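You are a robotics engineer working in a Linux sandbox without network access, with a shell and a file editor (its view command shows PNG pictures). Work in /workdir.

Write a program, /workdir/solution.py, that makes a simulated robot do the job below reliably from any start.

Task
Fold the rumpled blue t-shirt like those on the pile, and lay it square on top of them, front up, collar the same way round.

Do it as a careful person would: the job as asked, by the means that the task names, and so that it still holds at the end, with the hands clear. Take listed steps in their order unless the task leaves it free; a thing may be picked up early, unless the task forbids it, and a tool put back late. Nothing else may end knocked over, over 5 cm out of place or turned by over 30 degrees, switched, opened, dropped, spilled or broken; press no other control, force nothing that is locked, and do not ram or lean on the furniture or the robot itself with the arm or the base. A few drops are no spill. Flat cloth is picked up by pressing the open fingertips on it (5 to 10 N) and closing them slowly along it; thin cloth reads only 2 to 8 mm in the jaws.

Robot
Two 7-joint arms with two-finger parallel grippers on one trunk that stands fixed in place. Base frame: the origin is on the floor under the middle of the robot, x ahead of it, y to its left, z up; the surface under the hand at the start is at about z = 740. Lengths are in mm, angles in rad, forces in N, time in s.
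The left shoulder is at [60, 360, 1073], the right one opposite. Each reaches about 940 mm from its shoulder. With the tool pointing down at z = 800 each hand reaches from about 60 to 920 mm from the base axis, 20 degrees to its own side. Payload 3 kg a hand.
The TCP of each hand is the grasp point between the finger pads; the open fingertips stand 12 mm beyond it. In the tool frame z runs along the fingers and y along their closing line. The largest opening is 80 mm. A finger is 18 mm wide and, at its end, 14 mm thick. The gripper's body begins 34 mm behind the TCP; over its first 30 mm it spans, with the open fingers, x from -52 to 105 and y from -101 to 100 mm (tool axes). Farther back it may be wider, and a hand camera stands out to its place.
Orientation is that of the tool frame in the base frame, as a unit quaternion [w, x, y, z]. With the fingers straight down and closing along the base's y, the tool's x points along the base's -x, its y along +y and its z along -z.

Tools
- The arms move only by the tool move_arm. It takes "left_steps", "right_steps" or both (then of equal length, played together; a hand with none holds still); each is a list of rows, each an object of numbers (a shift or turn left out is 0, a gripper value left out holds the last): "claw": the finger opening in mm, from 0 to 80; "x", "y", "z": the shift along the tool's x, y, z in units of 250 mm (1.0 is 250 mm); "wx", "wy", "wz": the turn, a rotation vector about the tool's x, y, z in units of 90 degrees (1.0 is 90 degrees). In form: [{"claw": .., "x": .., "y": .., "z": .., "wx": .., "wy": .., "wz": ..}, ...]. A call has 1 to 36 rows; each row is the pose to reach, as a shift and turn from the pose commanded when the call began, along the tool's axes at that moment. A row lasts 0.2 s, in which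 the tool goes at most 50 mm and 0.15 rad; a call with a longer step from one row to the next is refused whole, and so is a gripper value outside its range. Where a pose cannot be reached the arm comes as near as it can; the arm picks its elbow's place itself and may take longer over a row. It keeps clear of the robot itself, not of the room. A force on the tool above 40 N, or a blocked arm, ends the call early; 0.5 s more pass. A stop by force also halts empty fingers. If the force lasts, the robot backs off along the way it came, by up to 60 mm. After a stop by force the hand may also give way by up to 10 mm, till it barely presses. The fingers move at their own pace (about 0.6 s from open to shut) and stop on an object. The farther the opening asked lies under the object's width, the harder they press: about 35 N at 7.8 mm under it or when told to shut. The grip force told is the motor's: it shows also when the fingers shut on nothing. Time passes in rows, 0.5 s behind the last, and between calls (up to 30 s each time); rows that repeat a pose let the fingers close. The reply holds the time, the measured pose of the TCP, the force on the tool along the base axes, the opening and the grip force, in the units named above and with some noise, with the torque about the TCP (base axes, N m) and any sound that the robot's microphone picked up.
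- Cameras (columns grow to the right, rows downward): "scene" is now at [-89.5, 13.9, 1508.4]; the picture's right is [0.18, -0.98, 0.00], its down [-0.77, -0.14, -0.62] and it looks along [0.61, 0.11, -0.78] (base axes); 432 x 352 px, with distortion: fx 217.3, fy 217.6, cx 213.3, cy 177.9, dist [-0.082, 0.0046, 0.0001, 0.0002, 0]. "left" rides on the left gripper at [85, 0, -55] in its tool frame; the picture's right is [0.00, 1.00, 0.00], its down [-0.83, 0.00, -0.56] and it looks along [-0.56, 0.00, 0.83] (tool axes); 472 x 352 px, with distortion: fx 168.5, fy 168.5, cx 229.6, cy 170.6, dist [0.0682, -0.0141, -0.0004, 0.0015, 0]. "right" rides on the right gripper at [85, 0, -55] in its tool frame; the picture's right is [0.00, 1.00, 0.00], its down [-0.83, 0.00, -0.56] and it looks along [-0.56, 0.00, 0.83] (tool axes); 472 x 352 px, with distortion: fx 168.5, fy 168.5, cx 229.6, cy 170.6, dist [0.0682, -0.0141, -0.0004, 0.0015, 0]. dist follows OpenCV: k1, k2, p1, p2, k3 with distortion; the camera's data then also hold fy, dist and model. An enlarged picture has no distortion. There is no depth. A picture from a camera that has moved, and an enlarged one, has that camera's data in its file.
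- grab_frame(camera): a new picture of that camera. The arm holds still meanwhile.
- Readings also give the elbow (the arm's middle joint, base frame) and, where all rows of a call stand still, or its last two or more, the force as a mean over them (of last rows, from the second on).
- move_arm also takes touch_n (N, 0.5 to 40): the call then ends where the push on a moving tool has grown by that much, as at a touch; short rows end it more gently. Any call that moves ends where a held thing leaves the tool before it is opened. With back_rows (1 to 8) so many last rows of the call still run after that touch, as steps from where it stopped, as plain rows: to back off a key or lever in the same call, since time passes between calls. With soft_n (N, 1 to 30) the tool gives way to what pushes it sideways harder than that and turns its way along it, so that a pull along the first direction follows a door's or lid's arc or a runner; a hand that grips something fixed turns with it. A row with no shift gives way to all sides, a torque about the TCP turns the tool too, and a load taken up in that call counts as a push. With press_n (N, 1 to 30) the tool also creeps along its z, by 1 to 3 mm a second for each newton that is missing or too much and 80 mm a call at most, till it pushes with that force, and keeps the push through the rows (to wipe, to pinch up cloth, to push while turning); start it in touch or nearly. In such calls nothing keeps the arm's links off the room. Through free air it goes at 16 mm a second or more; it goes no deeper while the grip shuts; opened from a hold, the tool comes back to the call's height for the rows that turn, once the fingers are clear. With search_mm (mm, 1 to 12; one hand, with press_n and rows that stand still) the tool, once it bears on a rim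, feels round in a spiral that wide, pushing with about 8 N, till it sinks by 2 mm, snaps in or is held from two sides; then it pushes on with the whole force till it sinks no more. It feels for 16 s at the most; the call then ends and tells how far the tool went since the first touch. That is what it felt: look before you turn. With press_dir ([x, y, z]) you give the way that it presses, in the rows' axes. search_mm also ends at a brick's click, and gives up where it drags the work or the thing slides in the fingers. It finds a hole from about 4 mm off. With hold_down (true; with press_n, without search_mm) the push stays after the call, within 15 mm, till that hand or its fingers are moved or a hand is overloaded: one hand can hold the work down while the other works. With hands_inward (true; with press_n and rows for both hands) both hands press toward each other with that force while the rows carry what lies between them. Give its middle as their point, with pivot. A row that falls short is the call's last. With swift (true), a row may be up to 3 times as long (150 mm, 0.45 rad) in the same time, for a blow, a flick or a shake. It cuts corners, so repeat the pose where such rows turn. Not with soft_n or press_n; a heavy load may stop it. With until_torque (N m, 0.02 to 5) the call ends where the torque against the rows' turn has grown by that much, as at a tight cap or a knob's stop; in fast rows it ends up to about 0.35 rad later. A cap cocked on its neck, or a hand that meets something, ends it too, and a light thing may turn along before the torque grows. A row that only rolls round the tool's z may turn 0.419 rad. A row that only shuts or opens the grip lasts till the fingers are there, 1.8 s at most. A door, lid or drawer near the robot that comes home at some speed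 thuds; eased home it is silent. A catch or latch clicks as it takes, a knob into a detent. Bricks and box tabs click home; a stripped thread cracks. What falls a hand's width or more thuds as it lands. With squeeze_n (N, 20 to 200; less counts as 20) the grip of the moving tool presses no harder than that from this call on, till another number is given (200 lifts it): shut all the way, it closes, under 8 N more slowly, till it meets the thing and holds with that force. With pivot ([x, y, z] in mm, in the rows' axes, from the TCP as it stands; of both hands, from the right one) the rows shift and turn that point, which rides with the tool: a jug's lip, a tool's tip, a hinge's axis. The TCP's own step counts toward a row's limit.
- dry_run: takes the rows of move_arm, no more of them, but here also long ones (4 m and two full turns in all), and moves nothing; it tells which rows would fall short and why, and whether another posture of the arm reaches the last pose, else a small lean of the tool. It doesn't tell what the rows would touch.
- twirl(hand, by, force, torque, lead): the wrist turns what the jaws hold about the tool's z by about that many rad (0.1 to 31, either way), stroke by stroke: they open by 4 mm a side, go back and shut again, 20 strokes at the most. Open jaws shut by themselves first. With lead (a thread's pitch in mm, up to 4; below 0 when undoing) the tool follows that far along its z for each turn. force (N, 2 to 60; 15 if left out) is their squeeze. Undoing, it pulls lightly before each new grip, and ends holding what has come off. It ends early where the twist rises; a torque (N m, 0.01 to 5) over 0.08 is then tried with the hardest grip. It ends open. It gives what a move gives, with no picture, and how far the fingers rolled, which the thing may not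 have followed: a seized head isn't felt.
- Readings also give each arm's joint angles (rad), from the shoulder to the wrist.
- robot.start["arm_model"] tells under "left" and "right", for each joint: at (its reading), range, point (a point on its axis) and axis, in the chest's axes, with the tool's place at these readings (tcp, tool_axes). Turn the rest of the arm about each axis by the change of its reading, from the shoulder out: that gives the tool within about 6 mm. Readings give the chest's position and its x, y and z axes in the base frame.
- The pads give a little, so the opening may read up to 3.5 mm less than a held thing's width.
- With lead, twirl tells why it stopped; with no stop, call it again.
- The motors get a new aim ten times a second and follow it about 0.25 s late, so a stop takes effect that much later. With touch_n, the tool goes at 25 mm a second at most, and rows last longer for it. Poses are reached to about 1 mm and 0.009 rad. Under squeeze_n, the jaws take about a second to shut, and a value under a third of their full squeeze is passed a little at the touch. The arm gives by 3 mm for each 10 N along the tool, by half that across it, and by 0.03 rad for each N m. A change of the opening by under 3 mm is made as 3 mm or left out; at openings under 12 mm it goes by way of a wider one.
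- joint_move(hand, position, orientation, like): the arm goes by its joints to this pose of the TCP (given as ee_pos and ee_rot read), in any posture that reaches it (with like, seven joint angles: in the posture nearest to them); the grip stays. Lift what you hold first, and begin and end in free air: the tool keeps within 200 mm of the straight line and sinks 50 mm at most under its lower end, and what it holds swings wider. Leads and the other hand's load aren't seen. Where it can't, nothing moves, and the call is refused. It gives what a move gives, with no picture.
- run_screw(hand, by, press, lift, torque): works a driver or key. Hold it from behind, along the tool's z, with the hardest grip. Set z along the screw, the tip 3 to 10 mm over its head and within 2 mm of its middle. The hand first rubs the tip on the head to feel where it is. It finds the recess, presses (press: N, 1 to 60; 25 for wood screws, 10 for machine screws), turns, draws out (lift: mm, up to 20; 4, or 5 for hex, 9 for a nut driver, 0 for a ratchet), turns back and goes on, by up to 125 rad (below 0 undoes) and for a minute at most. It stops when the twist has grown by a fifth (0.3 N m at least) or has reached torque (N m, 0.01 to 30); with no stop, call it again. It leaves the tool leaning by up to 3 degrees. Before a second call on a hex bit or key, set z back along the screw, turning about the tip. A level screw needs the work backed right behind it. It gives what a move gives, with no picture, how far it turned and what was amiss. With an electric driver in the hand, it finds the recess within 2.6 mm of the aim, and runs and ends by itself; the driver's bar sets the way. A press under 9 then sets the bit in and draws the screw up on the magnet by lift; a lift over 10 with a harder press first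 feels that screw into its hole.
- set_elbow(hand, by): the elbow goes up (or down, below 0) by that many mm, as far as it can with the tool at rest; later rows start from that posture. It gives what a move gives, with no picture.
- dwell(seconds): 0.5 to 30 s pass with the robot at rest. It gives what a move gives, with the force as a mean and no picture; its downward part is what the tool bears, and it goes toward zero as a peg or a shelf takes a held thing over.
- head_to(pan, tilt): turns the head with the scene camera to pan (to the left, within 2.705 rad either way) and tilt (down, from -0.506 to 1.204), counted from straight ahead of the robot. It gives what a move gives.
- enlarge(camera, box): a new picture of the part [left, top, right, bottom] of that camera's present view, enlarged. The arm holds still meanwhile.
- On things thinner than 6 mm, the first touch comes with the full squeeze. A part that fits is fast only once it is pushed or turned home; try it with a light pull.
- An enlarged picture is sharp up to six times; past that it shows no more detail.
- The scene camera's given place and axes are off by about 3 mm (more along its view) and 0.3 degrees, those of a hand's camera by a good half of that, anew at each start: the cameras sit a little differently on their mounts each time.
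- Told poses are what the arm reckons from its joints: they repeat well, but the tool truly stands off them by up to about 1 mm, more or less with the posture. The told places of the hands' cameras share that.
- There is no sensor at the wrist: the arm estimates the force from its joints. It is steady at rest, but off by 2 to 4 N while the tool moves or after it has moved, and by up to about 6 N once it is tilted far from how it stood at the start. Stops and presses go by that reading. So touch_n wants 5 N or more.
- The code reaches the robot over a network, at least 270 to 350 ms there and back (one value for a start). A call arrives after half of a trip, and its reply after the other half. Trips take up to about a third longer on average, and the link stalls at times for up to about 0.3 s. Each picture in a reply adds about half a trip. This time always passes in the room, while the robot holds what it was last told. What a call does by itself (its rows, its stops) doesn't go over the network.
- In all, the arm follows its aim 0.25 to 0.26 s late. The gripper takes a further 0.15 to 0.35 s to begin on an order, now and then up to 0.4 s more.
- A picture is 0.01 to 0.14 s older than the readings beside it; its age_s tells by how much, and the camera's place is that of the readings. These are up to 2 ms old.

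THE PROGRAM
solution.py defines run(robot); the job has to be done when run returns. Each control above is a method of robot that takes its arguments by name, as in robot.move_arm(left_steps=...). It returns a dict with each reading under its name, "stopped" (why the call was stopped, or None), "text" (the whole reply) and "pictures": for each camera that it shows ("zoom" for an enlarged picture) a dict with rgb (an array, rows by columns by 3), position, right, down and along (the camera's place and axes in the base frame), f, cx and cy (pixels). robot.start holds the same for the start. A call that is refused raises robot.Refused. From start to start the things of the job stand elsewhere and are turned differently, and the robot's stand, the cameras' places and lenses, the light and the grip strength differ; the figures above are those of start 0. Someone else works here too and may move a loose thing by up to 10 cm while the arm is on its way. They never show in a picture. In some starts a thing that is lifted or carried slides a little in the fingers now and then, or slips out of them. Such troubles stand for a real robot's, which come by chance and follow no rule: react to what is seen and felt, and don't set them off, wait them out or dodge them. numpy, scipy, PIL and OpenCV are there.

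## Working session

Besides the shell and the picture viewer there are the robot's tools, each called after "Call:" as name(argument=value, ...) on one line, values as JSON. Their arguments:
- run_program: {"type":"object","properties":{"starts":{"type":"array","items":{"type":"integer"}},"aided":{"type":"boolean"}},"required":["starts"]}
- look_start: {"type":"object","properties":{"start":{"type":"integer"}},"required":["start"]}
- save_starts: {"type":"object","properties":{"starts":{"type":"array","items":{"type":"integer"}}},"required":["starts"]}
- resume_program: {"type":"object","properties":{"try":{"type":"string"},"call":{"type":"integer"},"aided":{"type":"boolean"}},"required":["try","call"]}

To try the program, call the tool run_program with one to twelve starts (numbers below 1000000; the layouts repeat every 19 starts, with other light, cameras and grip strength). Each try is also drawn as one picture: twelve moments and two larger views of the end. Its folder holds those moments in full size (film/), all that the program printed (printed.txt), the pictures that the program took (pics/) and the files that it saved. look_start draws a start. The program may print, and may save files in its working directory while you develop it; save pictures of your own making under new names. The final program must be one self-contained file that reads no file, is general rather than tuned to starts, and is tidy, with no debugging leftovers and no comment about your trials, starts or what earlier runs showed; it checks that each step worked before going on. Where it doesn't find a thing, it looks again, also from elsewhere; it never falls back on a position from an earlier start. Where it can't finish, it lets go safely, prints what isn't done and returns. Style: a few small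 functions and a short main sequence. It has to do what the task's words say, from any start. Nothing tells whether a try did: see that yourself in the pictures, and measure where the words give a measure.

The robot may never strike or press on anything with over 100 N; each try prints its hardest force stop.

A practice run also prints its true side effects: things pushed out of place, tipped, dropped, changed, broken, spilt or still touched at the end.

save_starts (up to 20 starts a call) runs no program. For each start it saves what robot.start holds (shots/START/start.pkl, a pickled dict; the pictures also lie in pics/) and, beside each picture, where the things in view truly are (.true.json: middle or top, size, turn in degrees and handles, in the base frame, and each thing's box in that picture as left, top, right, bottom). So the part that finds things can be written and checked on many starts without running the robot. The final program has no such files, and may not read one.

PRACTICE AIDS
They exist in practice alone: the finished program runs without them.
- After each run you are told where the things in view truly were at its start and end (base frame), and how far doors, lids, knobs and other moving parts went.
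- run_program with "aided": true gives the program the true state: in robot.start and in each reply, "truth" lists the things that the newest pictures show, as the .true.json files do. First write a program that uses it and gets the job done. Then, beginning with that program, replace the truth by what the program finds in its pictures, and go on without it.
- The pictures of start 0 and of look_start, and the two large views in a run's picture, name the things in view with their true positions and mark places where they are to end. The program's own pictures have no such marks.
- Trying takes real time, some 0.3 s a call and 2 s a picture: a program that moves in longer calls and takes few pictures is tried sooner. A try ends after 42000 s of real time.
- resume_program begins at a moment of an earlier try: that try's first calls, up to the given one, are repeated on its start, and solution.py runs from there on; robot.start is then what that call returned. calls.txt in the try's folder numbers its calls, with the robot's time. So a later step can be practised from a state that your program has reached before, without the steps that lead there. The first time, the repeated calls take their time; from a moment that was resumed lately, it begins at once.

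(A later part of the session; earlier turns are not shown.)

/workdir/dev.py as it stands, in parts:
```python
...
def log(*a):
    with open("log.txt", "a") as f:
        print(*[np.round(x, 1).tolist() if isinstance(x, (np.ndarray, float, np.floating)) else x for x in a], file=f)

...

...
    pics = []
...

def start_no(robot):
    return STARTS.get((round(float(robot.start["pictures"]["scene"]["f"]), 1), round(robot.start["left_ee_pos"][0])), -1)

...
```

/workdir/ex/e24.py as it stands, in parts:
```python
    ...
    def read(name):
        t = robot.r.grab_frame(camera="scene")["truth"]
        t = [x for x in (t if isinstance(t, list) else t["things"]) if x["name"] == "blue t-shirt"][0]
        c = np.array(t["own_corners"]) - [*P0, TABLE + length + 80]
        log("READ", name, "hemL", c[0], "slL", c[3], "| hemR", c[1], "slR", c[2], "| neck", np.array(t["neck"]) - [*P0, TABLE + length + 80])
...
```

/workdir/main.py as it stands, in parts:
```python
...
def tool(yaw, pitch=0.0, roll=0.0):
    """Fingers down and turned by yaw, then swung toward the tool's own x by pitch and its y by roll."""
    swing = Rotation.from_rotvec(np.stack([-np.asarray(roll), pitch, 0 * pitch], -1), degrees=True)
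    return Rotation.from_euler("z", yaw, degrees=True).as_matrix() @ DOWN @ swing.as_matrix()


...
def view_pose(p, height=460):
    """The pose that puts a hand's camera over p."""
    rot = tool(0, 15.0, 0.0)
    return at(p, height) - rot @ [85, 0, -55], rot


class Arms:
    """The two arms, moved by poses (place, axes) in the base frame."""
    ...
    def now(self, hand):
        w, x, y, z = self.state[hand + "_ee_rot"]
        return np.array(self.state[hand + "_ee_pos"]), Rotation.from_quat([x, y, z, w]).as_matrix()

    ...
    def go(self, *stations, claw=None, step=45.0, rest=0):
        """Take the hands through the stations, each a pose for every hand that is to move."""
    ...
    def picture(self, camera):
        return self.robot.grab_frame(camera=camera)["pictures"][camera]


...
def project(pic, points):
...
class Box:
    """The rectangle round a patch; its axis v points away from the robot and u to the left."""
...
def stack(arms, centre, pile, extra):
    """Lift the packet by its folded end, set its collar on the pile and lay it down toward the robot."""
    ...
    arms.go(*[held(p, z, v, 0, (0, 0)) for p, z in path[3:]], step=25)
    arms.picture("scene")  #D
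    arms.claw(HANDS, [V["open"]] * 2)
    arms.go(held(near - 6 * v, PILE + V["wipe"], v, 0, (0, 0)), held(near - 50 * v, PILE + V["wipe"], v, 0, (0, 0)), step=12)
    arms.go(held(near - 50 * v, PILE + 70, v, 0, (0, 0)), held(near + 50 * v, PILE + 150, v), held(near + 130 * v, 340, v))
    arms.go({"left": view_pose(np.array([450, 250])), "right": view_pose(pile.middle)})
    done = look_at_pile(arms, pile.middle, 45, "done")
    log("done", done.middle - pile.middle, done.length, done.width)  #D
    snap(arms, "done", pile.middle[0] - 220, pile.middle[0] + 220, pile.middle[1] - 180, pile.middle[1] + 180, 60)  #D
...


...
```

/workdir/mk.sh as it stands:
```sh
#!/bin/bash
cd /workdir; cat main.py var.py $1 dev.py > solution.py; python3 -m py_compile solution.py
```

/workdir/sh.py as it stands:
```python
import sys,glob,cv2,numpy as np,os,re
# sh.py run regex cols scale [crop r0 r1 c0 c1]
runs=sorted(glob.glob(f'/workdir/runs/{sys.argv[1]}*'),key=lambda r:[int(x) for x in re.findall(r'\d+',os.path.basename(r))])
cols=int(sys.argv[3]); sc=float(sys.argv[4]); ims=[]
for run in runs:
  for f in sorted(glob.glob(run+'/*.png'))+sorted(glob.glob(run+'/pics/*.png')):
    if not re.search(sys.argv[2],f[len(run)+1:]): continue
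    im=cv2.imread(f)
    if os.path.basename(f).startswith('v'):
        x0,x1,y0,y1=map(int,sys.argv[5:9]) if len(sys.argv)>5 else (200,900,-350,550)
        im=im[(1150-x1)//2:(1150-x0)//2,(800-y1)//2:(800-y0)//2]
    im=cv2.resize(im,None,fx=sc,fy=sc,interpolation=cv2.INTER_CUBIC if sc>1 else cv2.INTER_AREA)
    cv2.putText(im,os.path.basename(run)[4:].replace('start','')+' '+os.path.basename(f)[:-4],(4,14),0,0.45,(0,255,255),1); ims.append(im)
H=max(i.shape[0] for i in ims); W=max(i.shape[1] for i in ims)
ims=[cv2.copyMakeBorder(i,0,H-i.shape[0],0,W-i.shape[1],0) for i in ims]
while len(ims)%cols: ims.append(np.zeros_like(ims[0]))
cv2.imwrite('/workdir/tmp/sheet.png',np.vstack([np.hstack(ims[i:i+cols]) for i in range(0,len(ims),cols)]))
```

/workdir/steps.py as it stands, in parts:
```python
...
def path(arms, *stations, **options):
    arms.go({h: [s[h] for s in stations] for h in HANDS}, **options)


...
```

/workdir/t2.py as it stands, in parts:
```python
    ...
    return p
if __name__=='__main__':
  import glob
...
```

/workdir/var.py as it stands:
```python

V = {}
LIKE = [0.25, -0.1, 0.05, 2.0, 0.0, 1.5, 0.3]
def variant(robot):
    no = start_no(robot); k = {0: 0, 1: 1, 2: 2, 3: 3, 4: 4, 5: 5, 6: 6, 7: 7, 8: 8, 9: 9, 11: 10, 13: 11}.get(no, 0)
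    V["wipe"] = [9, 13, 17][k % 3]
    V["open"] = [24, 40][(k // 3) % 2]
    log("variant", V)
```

View /workdir/tmp/sheet.png

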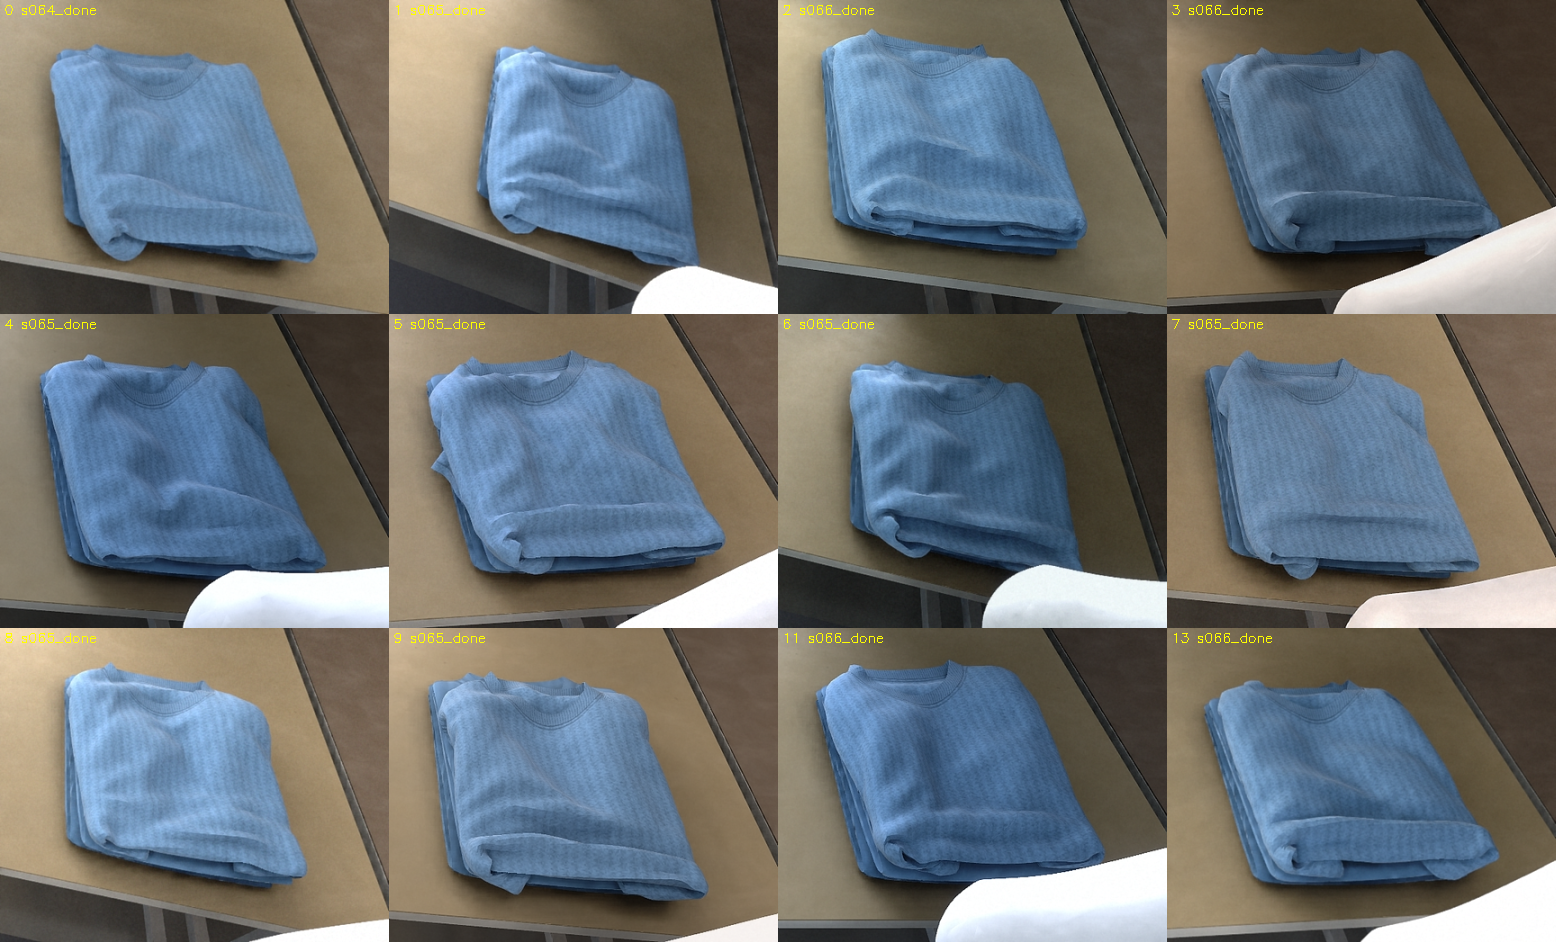

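```bash
cd /workdir && python3 - <<'E'
d=open('dev.py').read()
d=d.replace('def start_no','''def relief(arms, pile, name="relief"):
    """Pictures for an offline height map."""
    pics = []
    for dx, dy in ((-30, 110), (60, 0), (-30, -110), (-110, 0)):
        arms.go({"right": view_pose(pile.middle + [dx, dy], 480)}, rest=1)
        p, r = arms.now("right")
        cam = dict(position=p + r @ [85, 0, -55], right=r[:, 1], down=r @ [-0.83, 0, -0.56], along=r @ [-0.56, 0, 0.83], f=168.5, cx=232, cy=174)
        u, v = project(cam, np.array([[*(pile.middle + [a, b]), 800] for a in (-235, 235) for b in (-190, 190)]))
        pics.append(arms.robot.r.enlarge(camera="right", box=[int(max(u.min(), 0)), int(max(v.min(), 0)), int(min(u.max(), 472)), int(min(v.max(), 352))])["pictures"]["zoom"])
    _pickle.dump((pile.middle, [dict(p) for p in pics]), open(name + ".pkl", "wb"))

def start_no''')
open('dev.py','w').write(d)
s=open('main.py').read()
s=s.replace('''pile.middle[1] + 180, 60)  #D
''','''pile.middle[1] + 180, 60)  #D
    relief(arms, pile)  #D
''')
open('main.py','w').write(s)
E
cat > ex/e26.py <<'E'
def main(robot):
    arms = Arms(robot)
    arms.state = robot.dwell(seconds=0.5)
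    V.update(wipe=24, open=24)
    pile = Box(np.array([[469 + a, -486 + b] for a in (-178, 178) for b in (-141, 141)], float))
    stack(arms, np.array([440., 40.]), pile, 0)
    arms.go({"right": view_pose(np.array([450, -650]))})
    rot = tool(-90, -30.0, 0.0)
    rot = Rotation.from_euler("x", -25, degrees=True).as_matrix() @ tool(-90, 0.0, 0.0)
    arms.go({"left": (np.array([380, -150, 950]), rot)}, {"left": (np.array([380, -220, 800]), rot)}, rest=1)
    arms.picture("left")
    cv2.imwrite("z100_side.png", robot.enlarge(camera="left", box=[60, 20, 420, 200])["pictures"]["zoom"]["rgb"][::-1, ::-1, ::-1].copy())
E
./mk.sh ex/e26.py
cat > relief.py <<'E'
import sys,glob,pickle,os,re,numpy as np,cv2
sys.path.insert(0,'/workdir')
from scipy import ndimage
from main import project
def heights(f):
    mid,pics=pickle.load(open(f,'rb'))
    X,Y=np.meshgrid(mid[0]+np.arange(230,-230,-1.5),mid[1]+np.arange(190,-190,-1.5),indexing='ij')
    zs=np.arange(736,860,1.5); cost=[]; cols=[]
    G=[]
    for p in pics:
        g=p['rgb'].astype(np.float32).mean(-1); g=np.log(g+10); G.append(cv2.GaussianBlur(g,(0,0),0.7)-cv2.GaussianBlur(g,(0,0),6))
    for z in zs:
        P=np.dstack([X,Y,np.full(X.shape,z)]); W=[]
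        for p,g in zip(pics,G):
            u,v=project(p,P); W.append(cv2.remap(g,u.astype(np.float32),v.astype(np.float32),cv2.INTER_LINEAR))
        W=np.array(W); n=np.sqrt(np.array([cv2.GaussianBlur(w*w,(0,0),3) for w in W])+1e-5); W=W/n
        cost.append(cv2.GaussianBlur(W.var(0).astype(np.float32),(0,0),2.2))
    C=np.array(cost)
    # semi-global smoothing
    S=np.zeros_like(C)
    for ax in (1,2):
        for rev in (False,True):
            A=np.moveaxis(C,ax,0); A=A[::-1] if rev else A; L=np.empty_like(A); L[0]=A[0]
            for i in range(1,len(A)):
                q=L[i-1]; m=q.min(0); t=np.minimum(q,m+1.2)
                t[1:]=np.minimum(t[1:],q[:-1]+.04); t[:-1]=np.minimum(t[:-1],q[1:]+.04); L[i]=A[i]+t-m
            L=L[::-1] if rev else L; S+=np.moveaxis(L,0,ax)
    H=ndimage.median_filter(zs[S.argmin(0)],5)
    cs=[]
    for p in pics:
        u,v=project(p,np.dstack([X,Y,H])); cs.append(cv2.remap(p['rgb'],u.astype(np.float32),v.astype(np.float32),cv2.INTER_LINEAR))
    return mid,X,Y,H,np.median(cs,0).astype(np.uint8)
def one(f):
    run=os.path.dirname(f); mid,X,Y,H,rgb=heights(f)
    c=np.round((mid+[4,2]-[24,16])/50)*50+[24,16]   # true pile centre
    t=(rgb[...,2].astype(float)-rgb[...,0])/(rgb[...,2].astype(float)+rgb[...,0]+20); lo,hi=np.percentile(t,[5,80]); blue=t>(lo+hi)/2
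    M=ndimage.binary_opening(blue&(H>783),iterations=2); lab,_=ndimage.label(M); M=ndimage.binary_fill_holes(lab==lab[lab.shape[0]//2,lab.shape[1]//2])
    I=ndimage.binary_erosion(M,iterations=10); Hs=ndimage.gaussian_filter(H,2); gx,gy=np.gradient(Hs,1.5); sl=np.degrees(np.arctan(np.hypot(gx,gy)))
    x,y=X[M]-c[0],Y[M]-c[1]
    txt='%s far%+.0f near%+.0f L%+.0f R%+.0f | h %.0f sd %.1f max %.0f steep %.0f%%'%(os.path.basename(run)[4:].replace('start',''),x.max()-186,-x.min()-186,y.max()-143,-y.min()-143,H[I].mean()-779,H[I].std(),np.percentile(H[I],99.5)-779,100*(sl[I]>30).mean())
    hm=cv2.applyColorMap(np.clip((H-770)*255/70,0,255).astype(np.uint8),cv2.COLORMAP_TURBO); im=rgb[...,::-1].copy()
    for o in (hm,im):
        px=lambda x,y:(int((mid[1]+190-y)/1.5),int((mid[0]+230-x)/1.5)); cv2.rectangle(o,px(c[0]+186,c[1]+143),px(c[0]-186,c[1]-143),(255,255,255),1)
    im=np.hstack([im,hm]); cv2.putText(im,txt.split(' ')[0]+' '+os.path.basename(f)[6:-4],(4,14),0,0.5,(0,255,255),1)
    return txt,im
if __name__=='__main__':
    fs=sorted(glob.glob(f'/workdir/runs/{sys.argv[1]}*/relief*.pkl'),key=lambda r:([int(x) for x in re.findall(r'\d+',r)],r))
    from multiprocessing import Pool
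    res=Pool(4).map(one,fs); cols=int(sys.argv[2]); ims=[r[1] for r in res]
    for r in res: print(r[0])
    while len(ims)%cols: ims.append(np.zeros_like(ims[0]))
    o=np.vstack([np.hstack(ims[i:i+cols]) for i in range(0,len(ims),cols)]); sc=float(sys.argv[3]) if len(sys.argv)>3 else 1
    cv2.imwrite('/workdir/tmp/relief.png',cv2.resize(o,None,fx=sc,fy=sc,interpolation=cv2.INTER_AREA))
E
```

```text
(no output)
```

Call:
resume_program(try="013_start3", call=41, aided=true)

```text
start 3: the program ran to its end; ended at 174 s after 43 calls; force stops 0; side effects: none; picture: runs/023_start3/film.png
truly, at the start (base frame, mm): blue t-shirt middle [563.0, 4.0, 751.0], its own corners (two of the hem, then the upper outer ends) [[337.0, 253.0, 742.0], [305.0, -187.0, 741.0], [681.0, -265.0, 763.0], [726.0, 224.0, 741.0]], the middle of its top edge [720.0, -23.0, 742.0], 56% lying open; folded blue t-shirt middle [474.0, -484.0, 769.0], turned -89.0 degrees; folded blue t-shirt middle [491.0, -479.0, 749.0], turned -91.0 degrees
truly, at the end (base frame, mm): blue t-shirt middle [453.0, -482.0, 795.0], its own corners (two of the hem, then the upper outer ends) [[538.0, -438.0, 781.0], [538.0, -518.0, 798.0], [487.0, -553.0, 780.0], [482.0, -377.0, 780.0]], the middle of its top edge [643.0, -481.0, 781.0], 28% lying open; folded blue t-shirt middle [491.0, -479.0, 749.0], turned -91.0 degrees; folded blue t-shirt middle [474.0, -484.0, 769.0], turned -89.0 degrees
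```

```bash
cd /workdir; python3 sum.py 023_; time python3 relief.py 023_ 1 1.5; python3 sh.py 023_ '(s0.*done|z100)' 2 1.0; python3 -c "
import cv2,numpy as np
a,b=cv2.imread('tmp/relief.png'),cv2.imread('tmp/sheet.png');W=max(a.shape[1],b.shape[1])
cv2.imwrite('tmp/sheet.png',np.vstack([cv2.copyMakeBorder(i,0,0,0,W-i.shape[1],0) for i in (a,b)]))"
```

```text
3: P 374 300 286 edges [[144,150,154,156,157],[-142,-142,-144,-140,-133]] o7.2/8.4 skew -11.6 far [165.7,17.3] done [3.8, 2.1] 372.0 296.0 
     necks [644,-478,799][654,-479,780][643,-481,782][643,-481,781] sleeves [487,-553,780][482,-377,780] top_z: 828
3 far-13 near+2 L+1 R-1 | h 24 sd 9.4 max 46 steep 12%
real	0m1.301s
user	0m1.269s
sys	0m0.179s
```

View /workdir/tmp/sheet.png

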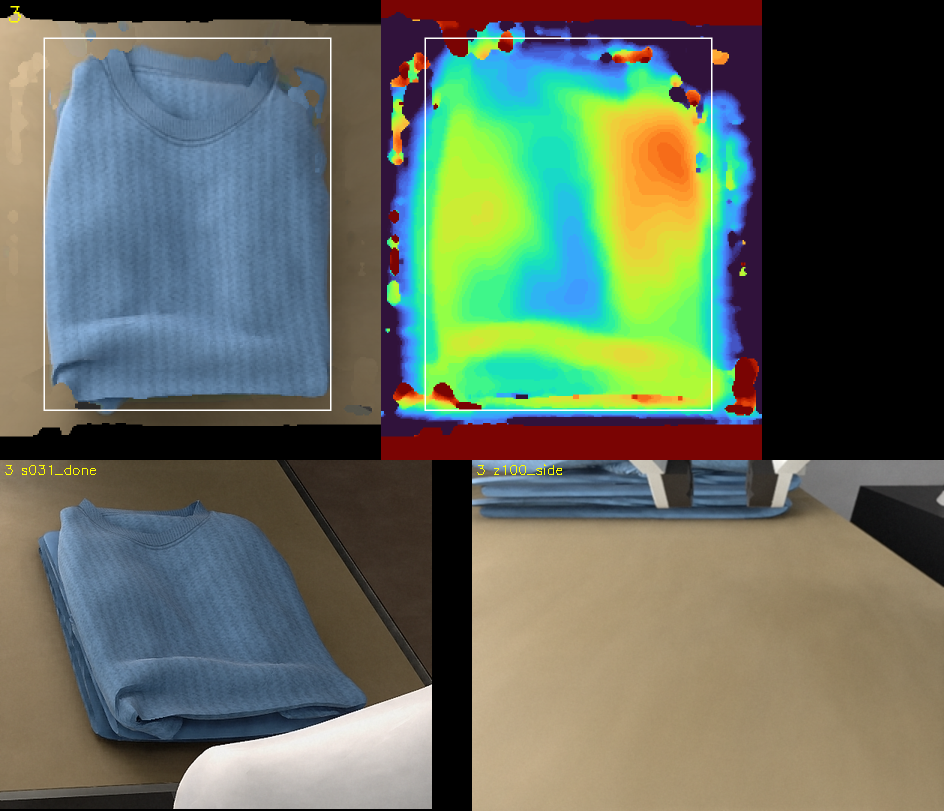

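```bash
cd /workdir && cat main.py && cat var.py && cat mk.sh
```

```text
"""Folds the rumpled t-shirt like those on the pile and lays it on top of them.

The shirt is shaken out by its hem and laid on its front. The hem and then the two sides are
folded onto its back, and the packet is turned over onto the pile. Lengths in mm, angles in degrees.
"""
import cv2
import numpy as np
from scipy import ndimage
from scipy.spatial.transform import Rotation

HANDS = ("left", "right")
SIDE = {"left": 1, "right": -1}
SHOULDER = {"left": np.array([60.0, 360.0, 1073.0]), "right": np.array([60.0, -360.0, 1073.0])}
DOWN = np.diag([-1.0, 1.0, -1.0])
AHEAD = np.array([1.0, 0.0])
TABLE = 740.0
PILE = 39.0
TILT = {"left": -16.0, "right": -10.0}
CELL = 2.0
GRID = np.stack(np.meshgrid(np.arange(150, 1150, CELL), np.arange(-800, 800, CELL), indexing="ij"), -1)


class Failed(Exception):
    """A step did not work."""


class Missed(Failed):
    """A pinch holds no cloth; the step can be tried again."""


def unit(v):
    return np.asarray(v, float) / np.linalg.norm(v)


def left_of(v):
    return np.array([-v[1], v[0]])


def heading(v):
    return np.degrees(np.arctan2(v[1], v[0]))


def at(p, height):
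    return np.array([p[0], p[1], TABLE + height])


# ---------------------------------------------------------------- poses

def tool(yaw, pitch=0.0, roll=0.0):
    """Fingers down and turned by yaw, then swung toward the tool's own x by pitch and its y by roll."""
    swing = Rotation.from_rotvec(np.stack([-np.asarray(roll), pitch, 0 * pitch], -1), degrees=True)
    return Rotation.from_euler("z", yaw, degrees=True).as_matrix() @ DOWN @ swing.as_matrix()


def strain(hand, p, rot):
    """How far the wrist would lie outside its range of distances from the shoulder."""
    d = p - 207 * rot[..., 2] - SHOULDER[hand]
    along = (d * rot[..., 2]).sum(-1)
    span = np.hypot(np.sqrt((d * d).sum(-1) - along ** 2) - 88, along)
    return np.maximum(0, np.maximum(span - 700, 250 - span))


def pose(hand, p, yaw, pitches=(-70, 70), rolls=(-70, 70), liked=(0, 0)):
    """The pose with the fingertips at p that is within reach and leans most nearly as liked."""
    a, b = np.meshgrid(np.arange(pitches[0], pitches[1] + 1, 2.0), np.arange(rolls[0], rolls[1] + 1, 2.0))
    a, b = a.ravel(), b.ravel()
    rots = tool(yaw, a, b)
    places = p - 12 * rots[..., 2]
    best = np.argmin(strain(hand, places, rots) + 0.1 * np.hypot(a - liked[0], b - liked[1]))
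    return places[best], rots[best]


def spot(hand, p, height, yaw, pitches=(-24, 40)):
    """The pose whose two fingertips are level and that high over p."""
    place, rot = pose(hand, at(p, height), yaw, pitches, (0, 0))
    return place + [0, 0, 9 * abs(rot[2, 0])], rot


def view_pose(p, height=460):
    """The pose that puts a hand's camera over p."""
    rot = tool(0, 15.0, 0.0)
    return at(p, height) - rot @ [85, 0, -55], rot


class Arms:
    """The two arms, moved by poses (place, axes) in the base frame."""

    def __init__(self, robot):
        self.robot, self.state = robot, robot.start

    def now(self, hand):
        w, x, y, z = self.state[hand + "_ee_rot"]
        return np.array(self.state[hand + "_ee_pos"]), Rotation.from_quat([x, y, z, w]).as_matrix()

    def rows(self, hand, track, claws):
        p0, r0 = self.now(hand)
        rows = []
        for (p, rot), claw in zip(track, claws):
            step = [*(r0.T @ (p - p0) / 250), *(Rotation.from_matrix(r0.T @ rot).as_rotvec() / (np.pi / 2))]
            rows.append(dict(zip(("x", "y", "z", "wx", "wy", "wz"), map(float, step))))
            if claw is not None:
                rows[-1]["claw"] = float(claw)
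        return rows

    def play(self, tracks, claws=(None,) * 36, **options):
        """One call: each hand follows its track, a pose for each row."""
        self.state = self.robot.move_arm(**{h + "_steps": self.rows(h, t, claws) for h, t in tracks.items()}, **options)
        miss = max(np.linalg.norm(self.now(h)[0] - t[-1][0]) for h, t in tracks.items())
        if miss > 25:
            raise Failed(self.state["stopped"] or "a hand fell %.0f mm short of its place" % miss)

    def go(self, *stations, claw=None, step=45.0, rest=0):
        """Take the hands through the stations, each a pose for every hand that is to move."""
        tracks = {h: [self.now(h)] for h in stations[0]}
        for station in stations:
            legs = {h: (*tracks[h][-1], p, Rotation.from_matrix(tracks[h][-1][1].T @ rot).as_rotvec())
                    for h, (p, rot) in station.items()}
            n = 1 + int(max(max(np.linalg.norm(p - p0) / step, np.linalg.norm(w) / 0.135) for p0, _, p, w in legs.values()))
            for h, (p0, r0, p, w) in legs.items():
                tracks[h] += [(p0 + (p - p0) * k, r0 @ Rotation.from_rotvec(w * k).as_matrix()) for k in np.arange(1, n + 1) / n]
        tracks = {h: t[1:] + t[-1:] * rest for h, t in tracks.items()}
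        for i in range(0, max(map(len, tracks.values())), 22):
            self.play({h: t[i:i + 22] for h, t in tracks.items()}, [claw] * 22)

    def shifted(self, hands, by):
        return {h: (self.now(h)[0] + by, self.now(h)[1]) for h in hands}

    def claw(self, hands, openings, **options):
        self.play({h: [self.now(h)] * len(openings) for h in hands}, openings, **options)

    def empty(self, hands):
        return [h for h in hands if self.state[h + "_opening"] < 1.2]

    def relax(self, hand):
        """Bring the arm back to a posture like its first one, with the hand where it is."""
        like = self.robot.start[hand + "_joint angles"]
        like = LIKE  #D
        if np.abs(np.subtract(self.state[hand + "_joint angles"], like))[[0, 2, 4]].max() > 0.6:
            try:
                self.state = self.robot.joint_move(hand=hand, position=list(self.state[hand + "_ee_pos"]),
                                                   orientation=list(self.state[hand + "_ee_rot"]), like=list(like))
            except self.robot.Refused as e:
                log("REFUSED", e)  #D
                pass

    def picture(self, camera):
        return self.robot.grab_frame(camera=camera)["pictures"][camera]


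# ---------------------------------------------------------------- pictures

def project(pic, points):
    d = points - pic["position"]
    depth = np.maximum(d @ pic["along"], 1.0)
    x, y = d @ pic["right"] / depth, d @ pic["down"] / depth
    k1, k2, p1, p2, k3 = pic.get("dist", np.zeros(5))
    r2 = np.minimum(x * x + y * y, 4.0)
    bend = 1 + k1 * r2 + k2 * r2 ** 2 + k3 * r2 ** 3
    x, y = x * bend + 2 * p1 * x * y + p2 * (r2 + 2 * x * x), y * bend + p1 * (r2 + 2 * y * y) + 2 * p2 * x * y
    return pic["f"] * x + pic["cx"], pic.get("fy", pic["f"]) * y + pic["cy"]


def from_above(pic, height):
    """The picture redrawn on GRID for things that high over the table; black where it shows nothing."""
    u, v = project(pic, np.dstack([GRID, np.full(GRID.shape[:2], TABLE + height)]))
    return cv2.remap(pic["rgb"], u.astype(np.float32), v.astype(np.float32), cv2.INTER_LINEAR)


def blue_and_wood(view):
    """Masks of the blue cloth and of the wooden top, by a split of the colours that follows the light."""
    rgb = cv2.GaussianBlur(view.astype(np.float32), (0, 0), 0.8)
    tint = (rgb[..., 2] - rgb[..., 0]) / (rgb[..., 2] + rgb[..., 0] + 20)
    lit = tint[rgb.sum(-1) > 150]
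    blue, wood = np.percentile(lit, 97), np.percentile(lit, 10)
    share = (tint - wood) / (blue - wood)
    core = ndimage.binary_opening(share > np.where(rgb[..., 2] > 240, 0.5, 0.75), iterations=3)
    return ndimage.binary_dilation(core, iterations=4, mask=share > 0.5), share < 0.25


def patches(mask, least=15000):
    """The connected parts of a mask, each as an array of points, the largest first."""
    labels, _ = ndimage.label(ndimage.binary_fill_holes(mask))
    sizes = np.bincount(labels.ravel())[1:] * CELL ** 2
    return [GRID[labels == i + 1] for i in np.argsort(-sizes) if sizes[i] >= least]


def patch_at(mask, p):
    return min(patches(mask), key=lambda points: np.linalg.norm(points - p, axis=1).min())


def tip(points, direction):
    """The point of a patch that lies farthest in this direction."""
    reach = points @ unit(direction)
    return points[reach > reach.max() - 3].mean(0)


class Box:
    """The rectangle round a patch; its axis v points away from the robot and u to the left."""

    def __init__(self, points):
        corners = cv2.boxPoints(cv2.minAreaRect(points.astype(np.float32))).astype(float)
        self.v = unit(max((corners[i] - corners[i - 1] for i in range(4)), key=lambda e: unit(e)[0]))
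        self.u, self.middle = left_of(self.v), corners.mean(0)
        self.length, self.width = np.ptp(points @ self.v), np.ptp(points @ self.u)

    def covers(self, points, margin):
        d = points - self.middle
        return (abs(d @ self.v) < self.length / 2 + margin) & (abs(d @ self.u) < self.width / 2 + margin)


def far_edge(points):
    """Ends and outward normal of the straight edge of a patch that lies away from the robot."""
    v = AHEAD
    for _ in range(2):
        along, across = points @ v, points @ left_of(v)
        lo, hi = np.percentile(across[along > along.max() - 60], [0.5, 99.5])
        places = np.linspace(lo + 25, hi - 25, 15)
        slope, offset = np.polyfit(places, [along[abs(across - a) < 4].max() for a in places], 1)
        ends = {h: a * left_of(v) + (offset + slope * a) * v for h, a in (("left", hi), ("right", lo))}
        v = -left_of(unit(ends["left"] - ends["right"]))
    return ends, v


def collar(points, v):
    """The middle between the two tips of the collar, at the end of the patch opposite to v."""
    hull = cv2.convexHull(points.astype(np.float32))[:, 0].astype(float)
    near = hull[hull @ v < (hull @ v).min() + 45]
    middle = np.median(points @ left_of(v))
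    tips = [tip(near[s * (near @ left_of(v) - middle) > 0], -v + 0.1 * s * left_of(v)) for s in (1, -1)]
    return (tips[0] + tips[1]) / 2


def overview(arms):
    """The shirt, the pile and the x of the table's near edge, as the scene camera sees them."""
    blue, wood = blue_and_wood(from_above(arms.picture("scene"), 10))
    shirt, pile = patches(blue)[:2]
    top = patches(ndimage.binary_opening(wood, iterations=4))[0]
    edge = np.median([top[top[:, 1] == y, 0].min() for y in np.unique(shirt[:, 1]) if (top[:, 1] == y).any()])
    return shirt, pile, edge


def survey(arms, centre, pile, height=10, name="survey"):
    """The shirt round centre, each half seen by the hand above it."""
    arms.go({h: view_pose(centre + [0, SIDE[h] * 200]) for h in HANDS}, rest=1)
    for h in HANDS:
        arms.relax(h)
    views = [from_above(arms.picture(h), height) for h in HANDS]
    mask = np.where(GRID[..., 1] > centre[1], *[blue_and_wood(view)[0] for view in views])
    survey.view = np.where((GRID[..., 1] > centre[1])[..., None], *views); survey.mask = mask  #D
    return patch_at(mask & ~pile.covers(GRID, 8), centre)


def look_at_pile(arms, p, height=28, name="pile"):
    hand = "left" if p[1] > 0 else "right"
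    arms.go({hand: view_pose(p - [20, 0])}, rest=1)
    view = from_above(arms.picture(hand), height)
    draw(name, view, blue_and_wood(view)[0]); arms.robot.enlarge(camera=hand, box=[140, 0, 320, 170])  #D
    return Box(patch_at(blue_and_wood(view)[0], p))


# ---------------------------------------------------------------- cloth

def pinch(arms, grips, opening, thick):
    """Press the open fingertips on the cloth and shut them; grips holds (place, yaw, pitch bounds) by hand."""
    above = [{h: spot(h, p, z, yaw, pitch) for h, (p, yaw, pitch) in grips.items()} for z in (110, 50, thick + 5)]
    arms.go(*above[:2], claw=opening)
    arms.go(above[2], step=25)
    arms.claw(grips, [opening] * 4 + [0, 0], press_n=7)
    if arms.state["stopped"]:
        arms.claw(grips, [0] * 3)
    if arms.empty(grips):
        raise Missed("the %s hand caught no cloth" % arms.empty(grips)[0])


def let_go(arms, opening=35):
    arms.claw(HANDS, [opening] * 2)
    arms.go({h: (arms.now(h)[0] - 60 * arms.now(h)[1][:, 2], arms.now(h)[1]) for h in HANDS}, step=30)


def attempt(step, arms, *args):
    """Do a step; after a missed pinch it looks anew and takes a little more cloth."""
    for extra in (0, 4, 8):
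        try:
            return step(arms, *args, extra)
        except Missed as miss:
            log("MISSED", miss)  #D
            reason = miss
            let_go(arms)
    raise reason


def spread_and_fold_hem(arms, extra):
    """Hang the shirt by its hem, lay it out on its front with the collar near, and fold the hem back."""
    shirt, pile, edge = overview(arms)
    pile = Box(pile)
    shirt = survey(arms, np.array([shirt[:, 0].min() + 150, shirt[:, 1].mean()]), pile)
    corners = {h: tip(shirt, (-1, SIDE[h])) for h in HANDS}
    draw("start", survey.view, survey.mask, corners.values())  #D
    u = unit(corners["left"] - corners["right"])
    v, hem = -left_of(u), (corners["left"] + corners["right"]) / 2
    pinch(arms, {h: (corners[h] + (11 + extra) * unit(v - SIDE[h] * u), heading(v) + SIDE[h] * 45, (-24, 40)) for h in HANDS}, 40, 3)
    lane = max(pile.middle[1] + pile.width / 2 + 325, 40)

    def held(x, z, y=lane):
        return {h: pose(h, at((x, y + SIDE[h] * 225), z), SIDE[h] * 45, (-60, 60), (-60, 60)) for h in HANDS}

    arms.go(arms.shifted(HANDS, [20, 0, 50]), held(hem[0] + 150, 290, (hem[1] + lane) / 2), held(hem[0] + 120, 680), held(edge - 25, 680), rest=2)
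    arms.go(held(edge - 15, 548), held(edge + 285, 408), held(edge + 530, 250))
    laid = patch_at(blue_and_wood(from_above(arms.picture("scene"), 3))[0] & (GRID[..., 0] > edge - 10), (edge + 120, lane))
    neck = laid[abs(laid[:, 1] - lane) < 120, 0].min()
    log("edge", edge, "neck", neck - edge)  #D
    arms.go(held(edge + 420, 258), held(neck + 228, 168), held(neck + 110, 48), held(neck + 94, 13), step=35)
    let_go(arms)
    return np.array([neck + 170, lane]), pile


def fold_side(arms, side, centre, pile, extra):
    """Fold one side and its sleeve onto the shirt's back."""
    shirt = survey(arms, centre, pile)
    ends, v = far_edge(shirt)
    s, other = SIDE[side], HANDS[side == "left"]
    out = s * left_of(v)
    line = collar(shirt, v) + 141 * out
    log(side, "length", np.ptp(shirt @ v), "v", heading(v), "neck", collar(shirt, v))  #D
    sleeve = tip(shirt, out - 0.3 * v)
    grips = {side: (ends[side] - (10 + extra) * out - 18 * v, 0, (-24, 40)),
             other: (sleeve - (14 + extra) * unit(out - 0.7 * v), s * 50, (-24, -20))}
    while strain(other, *spot(other, grips[other][0], 3, heading(v) + s * 50, (-24, -20))) > 12:
        grips[other][0][:] += 3 * unit(-out - 0.4 * v)
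    draw("side", survey.view, survey.mask, [g[0] for g in grips.values()] + [sleeve], [(line - 400 * v, line + 400 * v)])  #D

    def swung(angle):
        station = {}
        for h, (p, yaw, pitches) in grips.items():
            radius, part = (p - line) @ out, angle / np.pi
            place = p - out * (radius - (radius - (30 if h == side else 14) * part) * np.cos(angle)) - 3 * part * v
            station[h] = spot(h, place, 3 + 0.8 * radius * np.sin(angle) + 18 * part, heading(v) + yaw * np.cos(angle), pitches)
        return station

    aside = spot(other, np.array([sleeve[0], line[1] - s * 200]), 200, heading(v) + s * 50, (-24, -20))
    arms.go({side: spot(side, grips[side][0], 150, heading(v)), other: aside})
    pinch(arms, {h: (p, heading(v) + yaw, pitches) for h, (p, yaw, pitches) in grips.items()}, 42, 6)
    arms.go(*map(swung, np.linspace(0, np.pi, 9)[1:]))
    let_go(arms)
    arms.go({h: pose(h, arms.now(h)[0] + [0, SIDE[h] * 110, 110], 0) for h in HANDS})


def clamp(arms, pins, v):
    """Take all layers of an edge: one finger pins the cloth, the other comes along the table against v."""
    def closing(height, opening, pitch):
        station = {}
        for h in HANDS:
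            roll = min(np.degrees(np.arcsin(8 / (opening + 14))), 18)
            rot = tool(heading(v) - SIDE[h] * 90, pitch[h], -SIDE[h] * roll)
            station[h] = at(pins[h], height) + SIDE[h] * opening / 2 * rot[:, 1] - 12 * rot[:, 2], rot
        return station

    pitch = {h: min(np.arange(TILT[h], -19, -2), key=lambda a: strain(h, *closing(8, 8, dict.fromkeys(HANDS, a))[h])) for h in HANDS}
    log("clamp pitch", pitch)  #D
    arms.go(closing(120, 62, pitch), closing(55, 62, pitch), claw=62)
    arms.go(closing(13, 62, pitch), step=25)
    openings = [62] * 5 + [56, 50, 44, 37, 31, 25, 19, 12, 6, 0, 0, 0]
    arms.play({h: [closing(13, max(o, 8), pitch)[h] for o in openings] for h in HANDS}, openings, press_n=9)
    if max(arms.state[h + "_opening"] for h in HANDS) > 12:
        arms.claw(HANDS, [0] * 3)
    if arms.empty(HANDS):
        raise Missed("the %s hand caught no cloth" % arms.empty(HANDS)[0])


def stack(arms, centre, pile, extra):
    """Lift the packet by its folded end, set its collar on the pile and lay it down toward the robot."""
    shirt = survey(arms, centre, pile)
    ends, v = far_edge(shirt)
    draw("package", survey.view, survey.mask, ends.values()); b = Box(shirt); log("package", b.length, b.width, np.linalg.norm(ends["left"] - ends["right"]), "edges", [[round(s * (s * (shirt - collar(shirt, v)) @ left_of(v))[abs((shirt - collar(shirt, v)) @ v - a) < 4].max()) for a in (70, 130, 200, 270, 330)] for s in (1, -1)])  #D
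    pile = look_at_pile(arms, pile.middle)
    log("pile", pile.middle, heading(pile.v), pile.length, pile.width)  #D
    pins = {h: ends[h] - SIDE[h] * 42 * left_of(v) - (40 + extra) * v for h in HANDS}
    grip, half = (pins["left"] + pins["right"]) / 2, np.linalg.norm(pins["left"] - pins["right"]) / 2 + 3
    length, skew = (grip - collar(shirt, v)) @ v, (collar(shirt, v) - grip) @ left_of(v)

    def held(p, z, v, lean=0, rolls=(-70, 70)):
        return {h: pose(h, at(p + SIDE[h] * half * left_of(v), z), heading(v) - SIDE[h] * 90, (-70, TILT[h]), rolls, (TILT[h], SIDE[h] * lean)) for h in HANDS}

    clamp(arms, pins, v)
    zoom(arms, "shut")  #D
    lift = held(grip - 15 * v, 70, v, -20), held(grip - 110 * v, 250, v, -10), held(np.array([520, grip[1] - 40]), length + 90, v)
    v, hang = pile.v, PILE + length + 20
    far = pile.middle + 166 * v + (3 - skew) * left_of(v)
    while strain("left", *held(far, hang, v)["left"]) > 12:
        far += 2 * unit(SHOULDER["left"][:2] - far)
    near = pile.middle + (46 - 181) * v
    log("length", length, "skew", skew, "far", far - pile.middle)  #D
    arms.go(*lift, held(far - 70 * v, hang + 40, v, 10))
    arms.go(held(far, hang + 12, v, 20), step=25, rest=2)
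    arms.picture("scene")  #D
    path = [(far + (near - far) * x / 300, hang - (hang - PILE - 22) * z / 330) for x, z in ((15, 17), (57, 57), (150, 150), (215, 222), (262, 295), (280, 326), (300, 330))]
    arms.go(*[held(p, z, v, 20) for p, z in path[:3]], step=25)
    arms.picture("scene")  #D
    arms.go(*[held(p, z, v, 0, (0, 0)) for p, z in path[3:]], step=25)
    arms.picture("scene")  #D
    arms.claw(HANDS, [V["open"]] * 2)
    arms.go(held(near - 6 * v, PILE + V["wipe"], v, 0, (0, 0)), held(near - 50 * v, PILE + V["wipe"], v, 0, (0, 0)), step=12)
    arms.go(held(near - 50 * v, PILE + 70, v, 0, (0, 0)), held(near + 50 * v, PILE + 150, v), held(near + 130 * v, 340, v))
    arms.go({"left": view_pose(np.array([450, 250])), "right": view_pose(pile.middle)})
    done = look_at_pile(arms, pile.middle, 45, "done")
    log("done", done.middle - pile.middle, done.length, done.width)  #D
    snap(arms, "done", pile.middle[0] - 220, pile.middle[0] + 220, pile.middle[1] - 180, pile.middle[1] + 180, 60)  #D
    relief(arms, pile)  #D


def main(robot):
    arms = Arms(robot)
    variant(robot)  #D
    centre, pile = attempt(spread_and_fold_hem, arms)
    for side in ("right", "left"):
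        attempt(fold_side, arms, side, centre, pile)
    attempt(stack, arms, centre, pile)

V = {}
LIKE = [0.25, -0.1, 0.05, 2.0, 0.0, 1.5, 0.3]
def variant(robot):
    no = start_no(robot); k = {0: 0, 1: 1, 2: 2, 3: 3, 4: 4, 5: 5, 6: 6, 7: 7, 8: 8, 9: 9, 11: 10, 13: 11}.get(no, 0)
    V["wipe"] = [9, 13, 17][k % 3]
    V["open"] = [24, 40][(k // 3) % 2]
    log("variant", V)
#!/bin/bash
cd /workdir; cat main.py var.py $1 dev.py > solution.py; python3 -m py_compile solution.py
```

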